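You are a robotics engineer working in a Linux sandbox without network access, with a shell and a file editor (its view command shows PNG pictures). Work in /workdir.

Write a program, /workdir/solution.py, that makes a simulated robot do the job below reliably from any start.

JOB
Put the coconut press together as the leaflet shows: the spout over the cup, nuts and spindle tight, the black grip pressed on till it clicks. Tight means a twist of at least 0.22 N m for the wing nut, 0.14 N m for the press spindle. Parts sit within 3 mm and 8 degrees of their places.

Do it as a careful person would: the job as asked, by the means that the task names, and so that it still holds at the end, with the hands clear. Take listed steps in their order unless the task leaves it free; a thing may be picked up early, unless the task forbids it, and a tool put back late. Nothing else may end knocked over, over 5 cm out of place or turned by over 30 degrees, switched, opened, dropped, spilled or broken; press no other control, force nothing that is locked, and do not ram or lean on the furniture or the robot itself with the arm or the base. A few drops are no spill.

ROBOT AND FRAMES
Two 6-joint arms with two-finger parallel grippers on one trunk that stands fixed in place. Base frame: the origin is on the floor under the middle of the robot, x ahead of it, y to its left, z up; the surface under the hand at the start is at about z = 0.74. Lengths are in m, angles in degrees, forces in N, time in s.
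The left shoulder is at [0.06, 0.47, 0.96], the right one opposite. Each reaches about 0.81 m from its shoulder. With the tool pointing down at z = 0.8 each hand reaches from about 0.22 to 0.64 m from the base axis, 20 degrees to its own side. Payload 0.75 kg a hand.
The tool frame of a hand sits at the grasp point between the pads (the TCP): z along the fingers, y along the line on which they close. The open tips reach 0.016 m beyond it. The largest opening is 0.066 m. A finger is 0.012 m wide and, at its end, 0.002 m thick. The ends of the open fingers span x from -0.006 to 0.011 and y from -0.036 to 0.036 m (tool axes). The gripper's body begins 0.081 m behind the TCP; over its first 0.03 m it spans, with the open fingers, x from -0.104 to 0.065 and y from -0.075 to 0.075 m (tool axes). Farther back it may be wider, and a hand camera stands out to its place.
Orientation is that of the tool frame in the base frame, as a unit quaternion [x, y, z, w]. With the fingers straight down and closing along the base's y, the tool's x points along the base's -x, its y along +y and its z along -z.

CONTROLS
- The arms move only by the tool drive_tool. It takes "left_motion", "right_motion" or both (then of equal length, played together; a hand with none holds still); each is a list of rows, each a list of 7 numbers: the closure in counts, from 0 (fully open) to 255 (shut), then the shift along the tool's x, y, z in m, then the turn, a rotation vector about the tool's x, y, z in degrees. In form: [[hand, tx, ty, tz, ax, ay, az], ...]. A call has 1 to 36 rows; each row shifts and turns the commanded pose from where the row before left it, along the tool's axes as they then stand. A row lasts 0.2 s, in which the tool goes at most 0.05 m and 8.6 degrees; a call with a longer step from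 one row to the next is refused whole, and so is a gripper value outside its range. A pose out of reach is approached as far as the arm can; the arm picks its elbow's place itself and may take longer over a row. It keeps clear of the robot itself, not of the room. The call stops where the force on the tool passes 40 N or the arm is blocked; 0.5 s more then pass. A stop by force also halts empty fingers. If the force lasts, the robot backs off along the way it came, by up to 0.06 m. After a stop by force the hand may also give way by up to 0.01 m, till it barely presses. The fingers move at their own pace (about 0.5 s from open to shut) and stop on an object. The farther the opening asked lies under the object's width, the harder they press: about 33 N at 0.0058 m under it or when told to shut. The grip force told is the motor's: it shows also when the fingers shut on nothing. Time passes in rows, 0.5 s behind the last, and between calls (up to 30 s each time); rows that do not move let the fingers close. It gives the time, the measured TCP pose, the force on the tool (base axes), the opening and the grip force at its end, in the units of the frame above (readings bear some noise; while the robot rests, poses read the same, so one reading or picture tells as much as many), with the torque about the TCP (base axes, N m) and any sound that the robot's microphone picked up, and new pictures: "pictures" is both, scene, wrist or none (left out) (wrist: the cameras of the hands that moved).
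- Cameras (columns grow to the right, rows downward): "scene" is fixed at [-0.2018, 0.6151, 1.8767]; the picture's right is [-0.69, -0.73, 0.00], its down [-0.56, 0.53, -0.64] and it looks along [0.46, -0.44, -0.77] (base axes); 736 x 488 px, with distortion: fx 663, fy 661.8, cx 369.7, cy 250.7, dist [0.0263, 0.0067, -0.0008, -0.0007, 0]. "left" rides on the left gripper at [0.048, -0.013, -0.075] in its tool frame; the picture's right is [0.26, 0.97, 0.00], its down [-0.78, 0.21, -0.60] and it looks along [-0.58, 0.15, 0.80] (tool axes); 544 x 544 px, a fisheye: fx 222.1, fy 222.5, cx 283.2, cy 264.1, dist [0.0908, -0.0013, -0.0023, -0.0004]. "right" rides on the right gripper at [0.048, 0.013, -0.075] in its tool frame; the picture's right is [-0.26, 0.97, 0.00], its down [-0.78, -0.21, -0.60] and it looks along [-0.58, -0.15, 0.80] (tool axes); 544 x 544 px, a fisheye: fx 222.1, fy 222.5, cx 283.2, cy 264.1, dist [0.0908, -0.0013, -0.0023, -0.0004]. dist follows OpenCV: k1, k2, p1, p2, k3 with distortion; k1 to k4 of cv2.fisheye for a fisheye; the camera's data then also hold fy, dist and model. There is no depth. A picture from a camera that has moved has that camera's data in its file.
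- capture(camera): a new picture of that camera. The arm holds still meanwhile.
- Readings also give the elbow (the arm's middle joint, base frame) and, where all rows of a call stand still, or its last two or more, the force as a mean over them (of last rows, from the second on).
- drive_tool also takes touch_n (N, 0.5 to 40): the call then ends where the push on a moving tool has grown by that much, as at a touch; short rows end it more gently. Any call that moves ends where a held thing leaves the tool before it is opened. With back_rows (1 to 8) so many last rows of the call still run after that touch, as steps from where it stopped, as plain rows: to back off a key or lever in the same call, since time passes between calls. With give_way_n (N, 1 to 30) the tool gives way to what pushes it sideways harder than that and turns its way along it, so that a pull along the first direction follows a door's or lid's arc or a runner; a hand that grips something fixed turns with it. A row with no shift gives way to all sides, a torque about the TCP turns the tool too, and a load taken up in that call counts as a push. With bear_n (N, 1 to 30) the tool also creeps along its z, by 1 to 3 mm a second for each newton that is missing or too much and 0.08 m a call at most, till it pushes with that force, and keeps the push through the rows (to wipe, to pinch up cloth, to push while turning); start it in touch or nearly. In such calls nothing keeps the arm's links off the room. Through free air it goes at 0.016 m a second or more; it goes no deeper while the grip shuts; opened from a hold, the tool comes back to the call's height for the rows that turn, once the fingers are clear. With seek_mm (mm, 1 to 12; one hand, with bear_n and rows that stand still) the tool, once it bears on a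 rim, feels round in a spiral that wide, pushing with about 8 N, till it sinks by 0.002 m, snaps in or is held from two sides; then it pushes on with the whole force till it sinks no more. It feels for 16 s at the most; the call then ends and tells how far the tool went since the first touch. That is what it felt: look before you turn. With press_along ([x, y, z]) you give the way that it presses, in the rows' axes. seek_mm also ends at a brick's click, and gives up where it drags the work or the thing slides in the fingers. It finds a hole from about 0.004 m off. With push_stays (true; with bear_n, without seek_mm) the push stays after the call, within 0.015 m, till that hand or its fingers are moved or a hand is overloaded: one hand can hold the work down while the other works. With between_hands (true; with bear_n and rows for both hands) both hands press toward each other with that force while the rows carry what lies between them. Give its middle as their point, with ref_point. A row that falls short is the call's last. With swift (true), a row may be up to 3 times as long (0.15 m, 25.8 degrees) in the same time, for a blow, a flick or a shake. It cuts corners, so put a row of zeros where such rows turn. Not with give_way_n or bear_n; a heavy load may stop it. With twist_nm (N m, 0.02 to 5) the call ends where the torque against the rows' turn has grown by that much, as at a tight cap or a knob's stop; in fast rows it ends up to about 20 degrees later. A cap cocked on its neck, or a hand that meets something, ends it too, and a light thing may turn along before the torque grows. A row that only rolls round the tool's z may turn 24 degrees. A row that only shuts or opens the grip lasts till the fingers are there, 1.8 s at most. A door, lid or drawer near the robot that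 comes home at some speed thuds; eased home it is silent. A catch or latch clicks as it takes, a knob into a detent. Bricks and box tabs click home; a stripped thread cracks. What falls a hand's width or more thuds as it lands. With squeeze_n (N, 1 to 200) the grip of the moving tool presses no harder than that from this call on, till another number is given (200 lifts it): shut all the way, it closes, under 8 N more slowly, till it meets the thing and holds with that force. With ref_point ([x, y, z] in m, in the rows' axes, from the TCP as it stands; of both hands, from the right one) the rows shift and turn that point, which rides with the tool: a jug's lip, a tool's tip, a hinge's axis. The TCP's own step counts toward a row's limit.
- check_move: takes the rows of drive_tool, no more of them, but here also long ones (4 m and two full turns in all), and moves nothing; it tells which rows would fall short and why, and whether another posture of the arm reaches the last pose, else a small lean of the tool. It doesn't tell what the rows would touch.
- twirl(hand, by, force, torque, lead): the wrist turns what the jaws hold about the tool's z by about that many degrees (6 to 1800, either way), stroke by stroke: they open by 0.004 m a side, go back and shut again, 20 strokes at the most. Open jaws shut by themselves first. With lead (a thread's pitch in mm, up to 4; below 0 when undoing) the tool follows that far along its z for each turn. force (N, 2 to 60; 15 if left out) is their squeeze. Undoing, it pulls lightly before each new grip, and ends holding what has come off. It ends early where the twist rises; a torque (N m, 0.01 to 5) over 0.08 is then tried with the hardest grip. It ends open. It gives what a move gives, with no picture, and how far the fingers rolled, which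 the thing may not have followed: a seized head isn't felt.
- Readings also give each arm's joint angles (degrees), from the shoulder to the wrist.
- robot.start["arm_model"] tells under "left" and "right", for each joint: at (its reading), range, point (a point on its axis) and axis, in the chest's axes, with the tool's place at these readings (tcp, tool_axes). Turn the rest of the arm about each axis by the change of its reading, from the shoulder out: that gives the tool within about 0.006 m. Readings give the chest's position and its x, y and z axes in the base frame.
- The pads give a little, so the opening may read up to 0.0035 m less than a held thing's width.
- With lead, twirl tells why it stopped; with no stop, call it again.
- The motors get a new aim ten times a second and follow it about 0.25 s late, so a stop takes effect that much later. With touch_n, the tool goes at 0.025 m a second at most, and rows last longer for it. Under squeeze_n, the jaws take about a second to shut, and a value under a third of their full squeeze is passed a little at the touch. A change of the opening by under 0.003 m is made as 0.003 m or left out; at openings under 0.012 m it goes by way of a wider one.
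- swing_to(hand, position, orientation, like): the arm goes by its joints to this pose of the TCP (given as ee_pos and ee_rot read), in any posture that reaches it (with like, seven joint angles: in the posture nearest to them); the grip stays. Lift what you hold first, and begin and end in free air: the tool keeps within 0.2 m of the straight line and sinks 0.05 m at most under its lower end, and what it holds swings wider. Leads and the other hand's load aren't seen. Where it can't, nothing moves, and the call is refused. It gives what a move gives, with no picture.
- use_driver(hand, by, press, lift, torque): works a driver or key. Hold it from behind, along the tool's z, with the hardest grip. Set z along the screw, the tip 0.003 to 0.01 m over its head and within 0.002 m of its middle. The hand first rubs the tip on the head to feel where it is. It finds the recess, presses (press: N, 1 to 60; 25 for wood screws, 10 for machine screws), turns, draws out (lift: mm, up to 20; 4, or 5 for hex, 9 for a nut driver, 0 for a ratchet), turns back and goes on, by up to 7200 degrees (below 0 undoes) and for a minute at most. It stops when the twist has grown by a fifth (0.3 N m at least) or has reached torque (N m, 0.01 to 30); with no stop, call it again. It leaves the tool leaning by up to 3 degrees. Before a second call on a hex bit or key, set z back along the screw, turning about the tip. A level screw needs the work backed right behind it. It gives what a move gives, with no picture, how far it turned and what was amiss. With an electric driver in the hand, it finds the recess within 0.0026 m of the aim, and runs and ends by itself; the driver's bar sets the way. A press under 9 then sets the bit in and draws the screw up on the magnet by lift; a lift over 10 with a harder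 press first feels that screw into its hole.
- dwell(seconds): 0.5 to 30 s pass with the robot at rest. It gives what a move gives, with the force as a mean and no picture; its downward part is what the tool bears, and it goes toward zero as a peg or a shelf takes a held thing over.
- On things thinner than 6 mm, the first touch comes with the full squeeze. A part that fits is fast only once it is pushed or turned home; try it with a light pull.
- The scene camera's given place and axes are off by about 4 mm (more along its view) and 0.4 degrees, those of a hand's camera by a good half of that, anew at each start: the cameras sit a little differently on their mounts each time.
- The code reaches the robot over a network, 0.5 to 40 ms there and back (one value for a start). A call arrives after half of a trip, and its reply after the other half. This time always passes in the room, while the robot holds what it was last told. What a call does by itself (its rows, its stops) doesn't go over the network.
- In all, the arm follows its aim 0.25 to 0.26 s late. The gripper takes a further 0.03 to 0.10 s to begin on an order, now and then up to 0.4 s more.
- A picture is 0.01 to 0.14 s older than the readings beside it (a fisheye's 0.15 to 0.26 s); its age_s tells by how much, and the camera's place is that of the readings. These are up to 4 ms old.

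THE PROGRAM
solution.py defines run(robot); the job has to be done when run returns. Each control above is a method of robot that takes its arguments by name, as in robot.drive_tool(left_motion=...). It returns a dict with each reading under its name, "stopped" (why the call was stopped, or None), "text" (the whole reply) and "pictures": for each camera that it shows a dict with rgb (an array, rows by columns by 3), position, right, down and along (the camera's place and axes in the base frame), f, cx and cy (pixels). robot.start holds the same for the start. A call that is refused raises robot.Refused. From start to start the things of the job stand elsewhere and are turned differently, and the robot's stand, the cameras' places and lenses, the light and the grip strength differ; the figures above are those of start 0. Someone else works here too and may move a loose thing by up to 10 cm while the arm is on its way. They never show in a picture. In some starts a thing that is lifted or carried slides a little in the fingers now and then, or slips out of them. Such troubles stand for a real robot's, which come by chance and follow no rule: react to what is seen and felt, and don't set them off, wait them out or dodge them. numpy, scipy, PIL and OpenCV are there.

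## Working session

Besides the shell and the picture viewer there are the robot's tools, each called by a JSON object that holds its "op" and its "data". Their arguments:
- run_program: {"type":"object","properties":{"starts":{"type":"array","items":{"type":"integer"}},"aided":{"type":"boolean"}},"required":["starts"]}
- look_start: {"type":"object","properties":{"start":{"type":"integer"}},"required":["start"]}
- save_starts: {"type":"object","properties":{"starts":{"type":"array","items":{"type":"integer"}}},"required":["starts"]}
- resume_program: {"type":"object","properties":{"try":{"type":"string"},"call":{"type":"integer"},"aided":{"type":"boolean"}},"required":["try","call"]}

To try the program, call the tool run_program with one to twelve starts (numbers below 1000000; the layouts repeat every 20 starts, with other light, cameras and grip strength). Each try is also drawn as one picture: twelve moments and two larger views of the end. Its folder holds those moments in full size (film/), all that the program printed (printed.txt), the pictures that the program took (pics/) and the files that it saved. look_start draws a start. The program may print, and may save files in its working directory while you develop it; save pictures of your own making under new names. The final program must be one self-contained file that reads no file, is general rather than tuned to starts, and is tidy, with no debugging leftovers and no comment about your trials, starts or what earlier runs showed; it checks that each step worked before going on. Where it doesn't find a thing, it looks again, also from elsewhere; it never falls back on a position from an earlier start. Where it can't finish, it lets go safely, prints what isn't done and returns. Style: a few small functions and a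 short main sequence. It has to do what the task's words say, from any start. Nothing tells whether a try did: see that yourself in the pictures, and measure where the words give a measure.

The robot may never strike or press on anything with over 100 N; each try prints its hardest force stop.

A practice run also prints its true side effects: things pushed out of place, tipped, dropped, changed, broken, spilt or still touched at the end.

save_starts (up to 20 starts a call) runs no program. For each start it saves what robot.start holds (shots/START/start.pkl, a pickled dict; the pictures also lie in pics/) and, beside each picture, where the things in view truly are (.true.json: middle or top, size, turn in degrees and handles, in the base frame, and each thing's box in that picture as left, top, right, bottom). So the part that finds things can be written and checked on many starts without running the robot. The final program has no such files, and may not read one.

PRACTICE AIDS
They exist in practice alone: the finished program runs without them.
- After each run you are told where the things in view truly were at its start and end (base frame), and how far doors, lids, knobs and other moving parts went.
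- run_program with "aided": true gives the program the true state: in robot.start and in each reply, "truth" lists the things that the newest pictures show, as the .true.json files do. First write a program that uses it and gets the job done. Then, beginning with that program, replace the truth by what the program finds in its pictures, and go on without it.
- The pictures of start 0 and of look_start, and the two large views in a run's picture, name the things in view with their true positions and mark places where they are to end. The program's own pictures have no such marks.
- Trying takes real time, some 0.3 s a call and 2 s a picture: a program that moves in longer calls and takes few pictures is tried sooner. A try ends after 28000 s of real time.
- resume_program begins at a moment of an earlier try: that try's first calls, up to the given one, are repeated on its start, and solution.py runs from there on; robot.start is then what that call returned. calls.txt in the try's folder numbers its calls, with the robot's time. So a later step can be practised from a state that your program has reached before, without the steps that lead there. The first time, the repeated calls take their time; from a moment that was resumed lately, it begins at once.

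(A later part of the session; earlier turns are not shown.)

View /workdir/tmp/a.png

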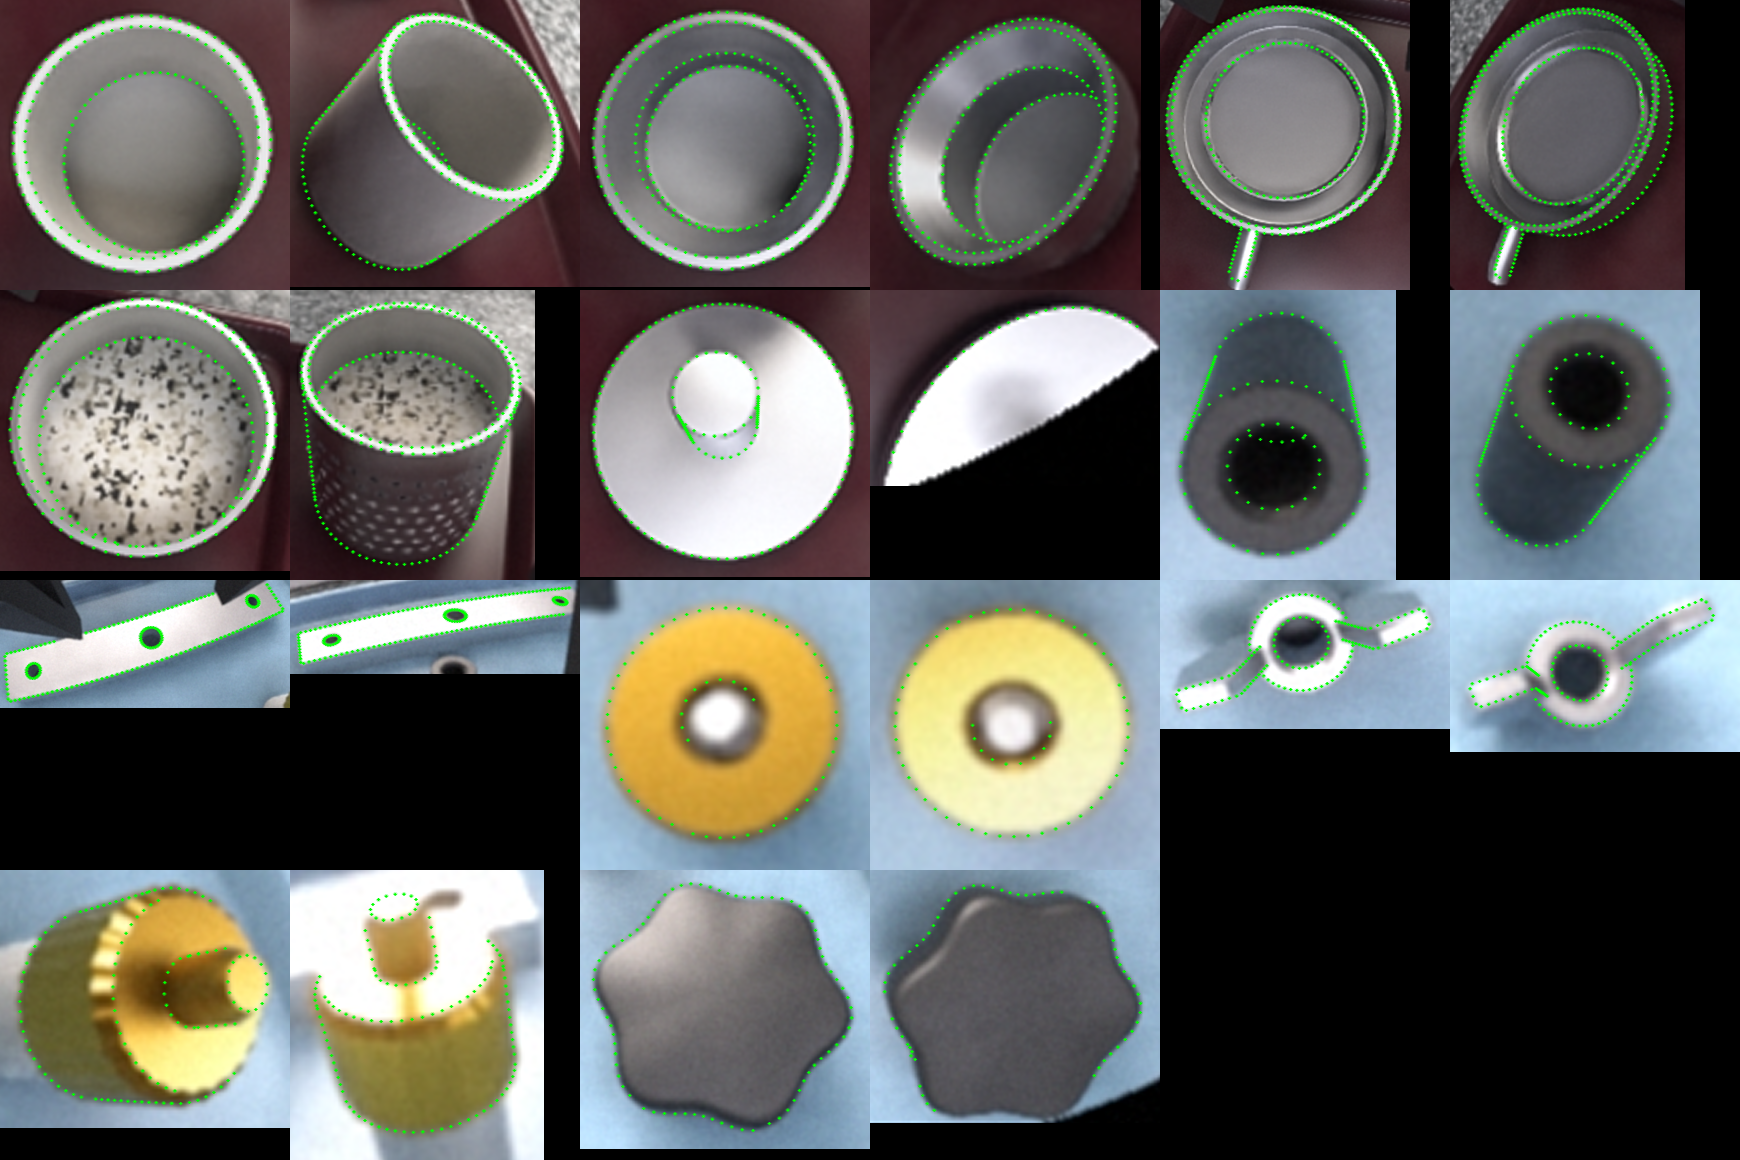

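```bash
cd /workdir && ls -la . src tmp runs && cat src/kin.py
```

```text
.:
total 56
drwxr-xr-x  8 agent agent  4096 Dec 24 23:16 .
drwxr-xr-x 22 root  root   4096 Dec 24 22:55 ..
-rw-r--r--  1 agent agent 10031 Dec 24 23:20 dev.py
drwxr-xr-x  2 agent agent  4096 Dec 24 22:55 pics
drwxr-xr-x  4 agent agent  4096 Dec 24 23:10 runs
drwxr-xr-x 22 agent agent  4096 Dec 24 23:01 shots
-rw-r--r--  1 agent agent  4454 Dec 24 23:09 solution.py
drwxr-xr-x  2 agent agent  4096 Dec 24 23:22 src
drwxr-xr-x  3 agent agent  4096 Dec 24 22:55 start0
drwxr-xr-x  2 agent agent  4096 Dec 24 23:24 tmp

runs:
total 16
drwxr-xr-x 4 agent agent 4096 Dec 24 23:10 .
drwxr-xr-x 8 agent agent 4096 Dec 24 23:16 ..
drwxr-xr-x 4 agent agent 4096 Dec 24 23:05 002_start0
drwxr-xr-x 4 agent agent 4096 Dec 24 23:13 003_start0

src:
total 52
drwxr-xr-x 2 agent agent  4096 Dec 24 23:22 .
drwxr-xr-x 8 agent agent  4096 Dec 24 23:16 ..
-rw-r--r-- 1 agent agent  1323 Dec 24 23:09 kin.py
-rw-r--r-- 1 agent agent  1333 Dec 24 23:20 m0.py
-rw-r--r-- 1 agent agent  4958 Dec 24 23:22 m1.py
-rw-r--r-- 1 agent agent   897 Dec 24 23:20 models.py
-rw-r--r-- 1 agent agent 14154 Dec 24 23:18 vis.py
-rw-r--r-- 1 agent agent  1639 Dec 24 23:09 x2.py
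-rw-r--r-- 1 agent agent  1492 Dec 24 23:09 x_arm.py

tmp:
total 15808
drwxr-xr-x 2 agent agent    4096 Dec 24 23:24 .
drwxr-xr-x 8 agent agent    4096 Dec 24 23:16 ..
-rw-r--r-- 1 agent agent 1594962 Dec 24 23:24 a.png
-rw-r--r-- 1 agent agent 2532384 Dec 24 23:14 b.png
-rw-r--r-- 1 agent agent     966 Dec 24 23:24 parts.pkl
-rw-r--r-- 1 agent agent 2408484 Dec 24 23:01 sc0.png
-rw-r--r-- 1 agent agent 2297546 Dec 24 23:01 sc12.png
-rw-r--r-- 1 agent agent 2321819 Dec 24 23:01 sc16.png
-rw-r--r-- 1 agent agent 2427850 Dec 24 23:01 sc4.png
-rw-r--r-- 1 agent agent 2316398 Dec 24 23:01 sc8.png
-rw-r--r-- 1 agent agent    1528 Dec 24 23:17 t1.py
-rw-r--r-- 1 agent agent    1183 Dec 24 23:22 t2.py
-rw-r--r-- 1 agent agent    1923 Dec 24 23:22 t3.py
-rw-r--r-- 1 agent agent    2005 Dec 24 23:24 t4.py
-rw-r--r-- 1 agent agent  113143 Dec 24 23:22 true2.pkl
-rw-r--r-- 1 agent agent  127470 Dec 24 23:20 true3.pkl
src/vis.py: View, Shape (edges+occluders), Fit (edge fit). src/models.py: finger_outline (mount calibration; tip x -1.1..8.8, z 16.4, inner face slopes 5.7deg), finger_bulk. dev.bundle() refines shape params. dev.pairs(run) maps pics->log entries; dev.mount_of.
Frame (own axes, x along .2): plate h 8, pedestal r28 top z71 at y=+30, posts x=+-75.7 y=30 (foot r11.6 z14, lower r7 to z134, upper r4 to 204), ring y=-54 r 26..28 z~14. Reading error smooth (joint offsets ~2deg wrist), repeatable .4mm.
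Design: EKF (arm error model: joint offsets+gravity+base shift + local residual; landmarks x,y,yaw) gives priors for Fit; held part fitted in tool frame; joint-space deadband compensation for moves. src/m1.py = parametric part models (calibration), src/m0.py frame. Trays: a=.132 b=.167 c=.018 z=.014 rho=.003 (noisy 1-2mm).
import numpy as np, pickle
from scipy.spatial.transform import Rotation as Rot
DOWN=np.diag([-1.,1,-1])
UPPER,FORE,HAND,BEND=0.30594,0.3,0.1997,np.arctan2(0.06,0.3)
def rot(axis,a): return Rot.from_rotvec(np.array(axis,float)*a).as_matrix()
X,Y,Z=np.eye(3)
def ori(yaw=0,lean=0,toward=0):
    t=np.radians(toward)
    return rot([np.sin(t),-np.cos(t),0],np.radians(lean))@rot(Z,np.radians(yaw))@DOWN
def shoulder(side): return np.array([0.06,0.47 if side=='left' else -0.47,0.96])
def fk(side,q):
    A=rot(Z,q[0]); e=shoulder(side)+A@rot(Y,q[1]+BEND)@Z*UPPER
    F=A@rot(Y,q[1]+q[2]); w=e+F@Z*FORE
    R=F@rot(Z,q[3])@rot(Y,q[4])@rot(Z,q[5])
    return w+R@Z*HAND,R
def ik(side,p,R):
    w=p-R[:,2]*HAND-shoulder(side); d=np.linalg.norm(w)
    q0=np.arctan2(w[1],w[0]); c=(d*d-UPPER**2-FORE**2)/(2*UPPER*FORE)
    if c>0.995: return None
    b=np.arccos(c); q1=np.arctan2(np.hypot(w[0],w[1]),w[2])-np.arctan2(FORE*np.sin(b),UPPER+FORE*c)-BEND; q2=b+BEND
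    M=(rot(Z,q0)@rot(Y,q1+q2)).T@R
    return np.array([q0,q1,q2,np.arctan2(M[1,2],M[0,2]),np.arccos(M[2,2]),np.arctan2(M[2,1],-M[2,0])])
def joints(side,r):
    j=np.radians(r[side+'_joint angles'])[[0,1,3,4,5,6]]
    return j*([-1,1,1,-1,1,-1] if side=='left' else 1)
def read(side,r): return np.array(r[side+'_ee_pos']),Rot.from_quat(r[side+'_ee_rot']).as_matrix()
```

```bash
cd /workdir && cat src/vis.py src/models.py
```

```text
import numpy as np, cv2
from scipy.spatial import ConvexHull
from scipy.spatial.transform import Rotation as Rot

X, Y, Z = np.eye(3)
TABLE = 0.74


def pose(p=(0, 0, 0), R=None):
    T = np.eye(4)
    T[:3, 3] = p
    if R is not None:
        T[:3, :3] = R
    return T


def turn(v):
    return Rot.from_rotvec(v).as_matrix()


def flat(x, y, z, yaw=0.0):
    return pose((x, y, z), turn(Z * yaw))


def apply(T, P):
    return np.asarray(P, float) @ T[:3, :3].T + T[:3, 3]


def nudge(T, d):
    """T shifted and turned by the six numbers d, in its own axes."""
    return T @ pose(d[:3], turn(d[3:6]))


def between(A, B):
    """The six numbers by which A has to be nudged to give B."""
    D = inv(A) @ B
    return np.r_[D[:3, 3], Rot.from_matrix(D[:3, :3]).as_rotvec()]


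def yaw_of(T):
    return np.arctan2(T[1, 0] - T[0, 1], T[0, 0] + T[1, 1])


def unit(v):
    return v / (np.linalg.norm(v, axis=-1, keepdims=True) + 1e-12)


def spread(mm, deg):
    return np.r_[np.ones(3) * mm / 1000, np.radians(np.ones(3) * deg)]


inv = np.linalg.inv


class View:
    """One fisheye picture: its lens, its place as read, and its colour gradients."""

    def __init__(self, pic):
        self.pic = pic
        u, _, vt = np.linalg.svd(np.array([pic["right"], pic["down"], pic["along"]]).T)
        self.read = pose(pic["position"], u @ vt)
        rgb = pic["rgb"].astype(np.float32)
        lum = rgb.mean(2)
        grey = (np.ptp(rgb, axis=2) < 0.3 * lum) & (lum > 70) & (rgb.max(2) < 245)
        white = np.median(rgb[grey] / lum[grey, None], 0) if grey.sum() > 500 else np.ones(3)
        self.rgb = rgb = (rgb / white).astype(np.float32)
        layers = np.dstack([rgb.mean(2), rgb[..., 0] - rgb[..., 1], rgb[..., 2] - rgb[..., 0]])
        self.layers = cv2.GaussianBlur(layers, (0, 0), 0.6)

    def pixels(self, Q):
        """Where points given in the camera's axes show."""
        pic, k = self.pic, self.pic["dist"]
        r = np.hypot(Q[..., 0], Q[..., 1]) + 1e-12
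        a = np.arctan2(r, Q[..., 2])
        s = a * np.polyval([k[3], k[2], k[1], k[0], 1], a * a) / r
        return np.stack([pic["f"] * Q[..., 0] * s + pic["cx"], pic["fy"] * Q[..., 1] * s + pic["cy"]], -1)

    def inside(self, uv, margin=4):
        h, w = self.rgb.shape[:2]
        u, v = uv[..., 0], uv[..., 1]
        return ((np.hypot(u - self.pic["cx"], v - self.pic["cy"]) < 272 - margin)
                & (u > margin) & (v > margin) & (u < w - margin) & (v < min(h, 440) - margin))

    def at(self, image, uv):
        shape = uv.shape[:-1]
        flat_uv = uv.reshape(-1, 2).astype(np.float32)
        count = len(flat_uv)
        grid = np.resize(flat_uv, (count // 1000 + 1, 1000, 2))
        out = cv2.remap(image, grid, None, cv2.INTER_CUBIC, borderMode=cv2.BORDER_REPLICATE)
        return out.reshape((-1,) + image.shape[2:])[:count].reshape(shape + image.shape[2:])


# An edge's kind says what is greater on its inner side than on its outer side.
LIGHT, DARK, RED, UNRED, BLUE, UNBLUE, ANY = range(7)


class Shape:
    """A rigid thing as edges to look for and solids that hide what lies behind them."""

    def __init__(self, step=0.003):
        self.step, self.fixed, self.walls, self.tubes, self.bands, self.hulls, self.creases = step, [], [], [], [], [], []

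    def line(self, a, b, kind, weight=1.0, facing=None):
        """A straight edge; seen from above, its inner side is on the left of the way from a to b."""
        a, b = np.array(a, float), np.array(b, float)
        n = max(2, int(np.linalg.norm(b - a) / self.step))
        P = a + np.outer((np.arange(n) + 0.5) / n, b - a)
        self._add(P, np.tile(unit(b - a), (n, 1)), kind, weight, facing)
        return self

    def circle(self, r, z, kind, weight=1.0, at=(0, 0), facing=None):
        n = max(16, int(2 * np.pi * r / self.step))
        a = (np.arange(n) + 0.5) * 2 * np.pi / n
        out = np.c_[np.cos(a), np.sin(a), 0 * a]
        self._add(out * r + [at[0], at[1], z], np.cross(Z, out), kind, weight, facing)
        return self

    def _add(self, P, T, kind, weight, facing):
        self.fixed.append((P, T, kind, weight, facing))

    def wall(self, r0, z0, r1, z1, kind, weight=1.0, at=(0, 0)):
        """The two outlines of an upright round wall."""
        self.walls.append((np.array([at[0], at[1], 0.0]), r0, z0, r1, z1, kind, weight))
        return self

    def lathe(self, profile, at=(0, 0)):
        self.bands += [(at[0], at[1], *a, *b) for a, b in zip(profile, profile[1:])]
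        return self

    def box(self, low, high):
        return self.hull([(x, y, z) for x in (low[0], high[0]) for y in (low[1], high[1]) for z in (low[2], high[2])])

    def hull(self, corners, kind=None, pairs=()):
        """A convex solid; the edges between the given pairs of corners count where they are its outline."""
        corners = np.array(corners, float)
        self.hulls.append(ConvexHull(corners).equations)
        for i, j in pairs:
            n = max(2, int(np.linalg.norm(corners[j] - corners[i]) / self.step))
            P = corners[i] + np.outer((np.arange(n) + 0.5) / n, corners[j] - corners[i])
            self.creases.append((P, corners, kind))
        return self

    def edges(self, eye):
        """Points, tangents, kinds and weights of the edges, for a camera at eye."""
        out = []
        for P, T, kind, weight, facing in self.fixed:
            keep = np.ones(len(P), bool)
            if facing is not None:
                keep = np.sum(unit(eye - P) * np.cross(T, Z), 1) * facing > (0.05 if facing > 0 else -0.05)
            out.append((P[keep], T[keep], kind, weight))
        for P, corners, kind in self.creases:
            way = unit(P[-1] - P[0])
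            side = (corners - P[0]) @ unit(np.cross(way, eye - P[0]))
            if side.max() < 1e-4 or side.min() > -1e-4:
                out.append((P, np.tile(way * -np.sign(side.sum()), (len(P), 1)), kind, 1))
        for P, T, r, kind, weight in self.tubes:
            out.append((P + r * unit(np.cross(T, eye - P)), T, kind, weight))
        for c, r0, z0, r1, z1, kind, weight in self.walls:
            e, slope = eye - c, (r1 - r0) / (z1 - z0)
            cos = (r0 + slope * (e[2] - z0)) / (np.hypot(e[0], e[1]) + 1e-9)
            if abs(cos) > 0.8:
                continue
            n = max(2, int((z1 - z0) / self.step))
            for side in (1, -1):
                a = np.arctan2(e[1], e[0]) + side * np.arccos(cos)
                way = np.array([np.cos(a), np.sin(a), 0])
                low, high = c + way * r0 + Z * z0, c + way * r1 + Z * z1
                P = low + np.outer((np.arange(n) + 0.5) / n, high - low)
                out.append((P, np.tile(side * unit(high - low), (n, 1)), kind, weight))
        return (np.vstack([o[0] for o in out]), np.vstack([o[1] for o in out]),
                np.concatenate([np.full(len(o[0]), o[2]) for o in out]),
                np.concatenate([np.full(len(o[0]), float(o[3])) for o in out]))

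    def hides(self, eye, P, slack=0.002):
        """Which of the points P are hidden from eye by this thing."""
        D = P - eye
        last = 1 - slack / np.linalg.norm(D, axis=1)
        hidden = np.zeros(len(P), bool)
        with np.errstate(divide="ignore", invalid="ignore"):
            for faces in self.hulls:
                rate = D @ faces[:, :3].T
                t = -(faces[:, :3] @ eye + faces[:, 3] + 5e-5) / rate
                enter, leave = np.where(rate < 0, t, -np.inf).max(1), np.where(rate >= 0, t, np.inf).min(1)
                hidden |= (enter < leave) & (enter < last) & (leave > 0)
            for x, y, r0, z0, r1, z1 in self.bands:
                e = eye - [x, y, 0]
                if z0 == z1:
                    t = (z0 - e[2]) / D[:, 2]
                    r = np.hypot(e[0] + t * D[:, 0], e[1] + t * D[:, 1])
                    hidden |= (t > 0) & (t < last) & (r >= min(r0, r1)) & (r < max(r0, r1) - 1e-5)
                    continue
                slope = (r1 - r0) / (z1 - z0)
                r = r0 - 2e-5 + slope * (e[2] - z0)
                a = D[:, 0] ** 2 + D[:, 1] ** 2 - (slope * D[:, 2]) ** 2
                b = D[:, :2] @ e[:2] - r * slope * D[:, 2]
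                root = np.sqrt(b * b - a * (e[:2] @ e[:2] - r * r))
                for t in ((-b - root) / a, (-b + root) / a):
                    z = e[2] + t * D[:, 2]
                    hidden |= (t > 0) & (t < last) & (z > min(z0, z1)) & (z < max(z0, z1))
        return hidden


def visible_edges(view, shape, T, others=()):
    """The edges of a thing at T (camera's axes) that show, given the other things and their poses."""
    eye = inv(T)[:3, 3]
    P, tangent, kind, weight = shape.edges(eye)
    Q = apply(T, P)
    keep = view.inside(view.pixels(Q)) & ~shape.hides(eye, P)
    for other, place in others:
        back = inv(place)
        keep &= ~other.hides(back[:3, 3], apply(back, Q))
    return P[keep], tangent[keep], kind[keep], weight[keep]


def edge_lines(view, T, P, tangent):
    """Pixels, outward normals and lengths in pixels for each metre of edge points."""
    uv = view.pixels(apply(T, P))
    way = (view.pixels(apply(T, P + 1e-5 * tangent)) - uv) / 1e-5
    length = np.linalg.norm(way, axis=-1)
    return uv, np.stack([-way[..., 1], way[..., 0]], -1) / length[..., None], length


def contrast(view, uv, normal, kind):
    """How strongly the picture shows an edge of this kind at uv, relative to the light there."""
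    a, b = view.at(view.layers, uv - 0.6 * normal), view.at(view.layers, uv + 0.6 * normal)
    d = a - b
    choices = [d[..., 0], -d[..., 0], d[..., 1], -d[..., 1], d[..., 2], -d[..., 2],
               np.sqrt(d[..., 0] ** 2 + 0.3 * d[..., 1] ** 2 + 0.3 * d[..., 2] ** 2)]
    return np.choose(np.broadcast_to(kind, d.shape[:-1]), choices), (a[..., 0] + b[..., 0]) / 2


def edge_candidates(view, uv, normal, kind, reach):
    """For each edge point the offsets along its normal at which the picture has such an edge, and their worth."""
    offsets = np.arange(-reach - 1, reach + 1.01, 0.5)
    along = np.c_[normal[:, 1], -normal[:, 0]]
    grid = uv[:, None, None] + offsets[:, None, None] * normal[:, None, None] + np.array([-1, 0, 1])[:, None] * along[:, None, None]
    c, lum = contrast(view, grid, normal[:, None, None], kind[:, None, None])
    c, lum = c.mean(2), lum.mean(2)
    left, mid, right = c[:, :-2], c[:, 1:-1], c[:, 2:]
    peak = (mid > left) & (mid >= right) & (mid > 1.5)
    strength = np.where(peak, mid / (lum[:, 1:-1] + 40), 0)
    place = offsets[1:-1] + 0.25 * (left - right) / np.minimum(left - 2 * mid + right, -1e-6)
    best = np.argsort(-strength, 1)[:, :max(2, int(reach / 2.5))]
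    strength = np.take_along_axis(strength, best, 1)
    return np.where(strength > 0, np.take_along_axis(place, best, 1), 1e3), strength ** 2 / (strength ** 2 + 0.05 ** 2)


class Fit:
    """The pose of a thing in the camera's axes, fitted to its edges near a guess."""

    def __init__(self, view, shape, guess, sigma, others=(), riders=(), reach=None):
        self.T, cov = guess, np.diag(sigma ** 2) if np.ndim(sigma) == 1 else sigma
        root = np.linalg.cholesky(cov + 1e-16 * np.eye(6))
        self.score, self.count, self.cov, self.info = 0.0, 0, cov, np.zeros((6, 6))
        for stage in range(3):
            blockers = list(others) + [(s, self.T @ place) for s, place in riders]
            P, tangent, kind, weight = visible_edges(view, shape, self.T, blockers)
            if len(P) < 6:
                return
            uv, normal, length = edge_lines(view, self.T, P, tangent)
            weight = weight * np.minimum(1, length * shape.step / 3)
            J = np.stack([np.sum((view.pixels(apply(nudge(self.T, d), P)) - uv) * normal, 1) / 1e-5
                          for d in 1e-5 * np.eye(6)], 1)
            A = J @ root
            now = np.linalg.solve(root, between(guess, self.T))
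            wide = np.clip(2.5 * np.percentile(np.linalg.norm(A, axis=1), 80), 3, 45)
            span = (reach or wide) if stage == 0 else min(wide, 7 - 2 * stage)
            offset, worth = edge_candidates(view, uv, normal, kind, np.ceil(span))
            starts = self._starts(A, offset, worth, weight) if stage == 0 else np.zeros((1, 6))
            widths = [w for w in (8, 5, 3, 2, 1.5, 1, 0.8, 0.7, 0.7) if w <= max(1, span / 3)]
            step, match, hold = self._settle(A, offset, worth, weight, now, starts, widths)
            self.T = nudge(self.T, root @ step)
        self.count, self.score = weight.sum(), np.sum(weight * match) / weight.sum()
        self.info = J.T @ (hold[:, None] * J)
        self.cov = root @ inv(np.eye(6) + root.T @ self.info @ root) @ root.T
        self.marks = P, tangent, uv, normal, match, offset, hold

    @staticmethod
    def _starts(A, offset, worth, weight):
        """The most promising of many poses spread as widely as the guess is unsure."""
        tries = np.random.default_rng(0).normal(size=(3000, 6))
        tries[0] = 0
        some = slice(None, None, len(A) // 150 + 1)
        width = np.clip(0.3 * np.median(np.linalg.norm(A, axis=1)), 0.8, 4)
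        miss = (offset[some] - (tries @ A[some].T)[..., None]).astype(np.float32)
        score = (worth[some] * np.exp(-0.5 * (miss / width) ** 2)).max(2) @ weight[some]
        return tries[np.argsort(-score)[:24]]

    @staticmethod
    def _settle(A, offset, worth, weight, now, steps, widths):
        trust = weight * min(1.0, 60 / weight.sum()) / 0.5 ** 2
        for width in widths:
            miss = offset - (steps @ A.T)[..., None]
            pull = worth / (1 + (miss / (1.5 * width)) ** 2) ** 2
            pick = pull.argmax(2)[..., None]
            match = np.take_along_axis(pull, pick, 2)[..., 0]
            aim = np.take_along_axis(np.broadcast_to(offset, miss.shape), pick, 2)[..., 0]
            hold = match * trust / max(1, width) ** 2
            H = np.einsum("kn,ni,nj->kij", hold, A, A, optimize=True) + np.eye(6)
            steps = np.linalg.solve(H, ((hold * aim) @ A - now)[..., None])[..., 0]
        best = np.argmax(match @ trust * 0.25 - 0.5 * np.sum((now + steps) ** 2, 1))
        return steps[best], match[best], hold[best]
from vis import *

def finger_outline(gap):
    shape = Shape(0.0012)
    corners = np.array([(8.8, 0.12, 16.4), (-1.1, 0.12, 16.4), (8.8, 1.76, 16.4), (-1.1, 1.76, 16.4),
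                        (13.5, 3.2, -8.8), (13.9, 12.45, -8.8), (-24.2, 6.44, -48), (-24.2, 12, -48)]) / 1000
    for side in (1, -1):
        shape.hull((corners + Y * gap / 2) * [1, side, 1], DARK, [(0, 1), (0, 2), (0, 4), (2, 5), (1, 6)])
    return shape


def finger_bulk(gap):
    shape = Shape()
    blade = [(9.7, -0.7, 17), (-2, -0.7, 17), (9.7, 2.6, 17), (-2, 2.6, 17), (20, 5, -34), (20, 25, -34), (-26, 5.6, -50), (-26, 14, -50)]
    knuckle = [(x, y, z) for y in (5.5, 25) for x, z in ((19, -33), (25, -44), (26, -56), (-24, -50), (-24, -75), (24, -75))]
    for side in (1, -1):
        for part in (blade, knuckle):
            shape.hull((np.array(part) / 1000 + Y * gap / 2) * [1, side, 1])
    return shape
```

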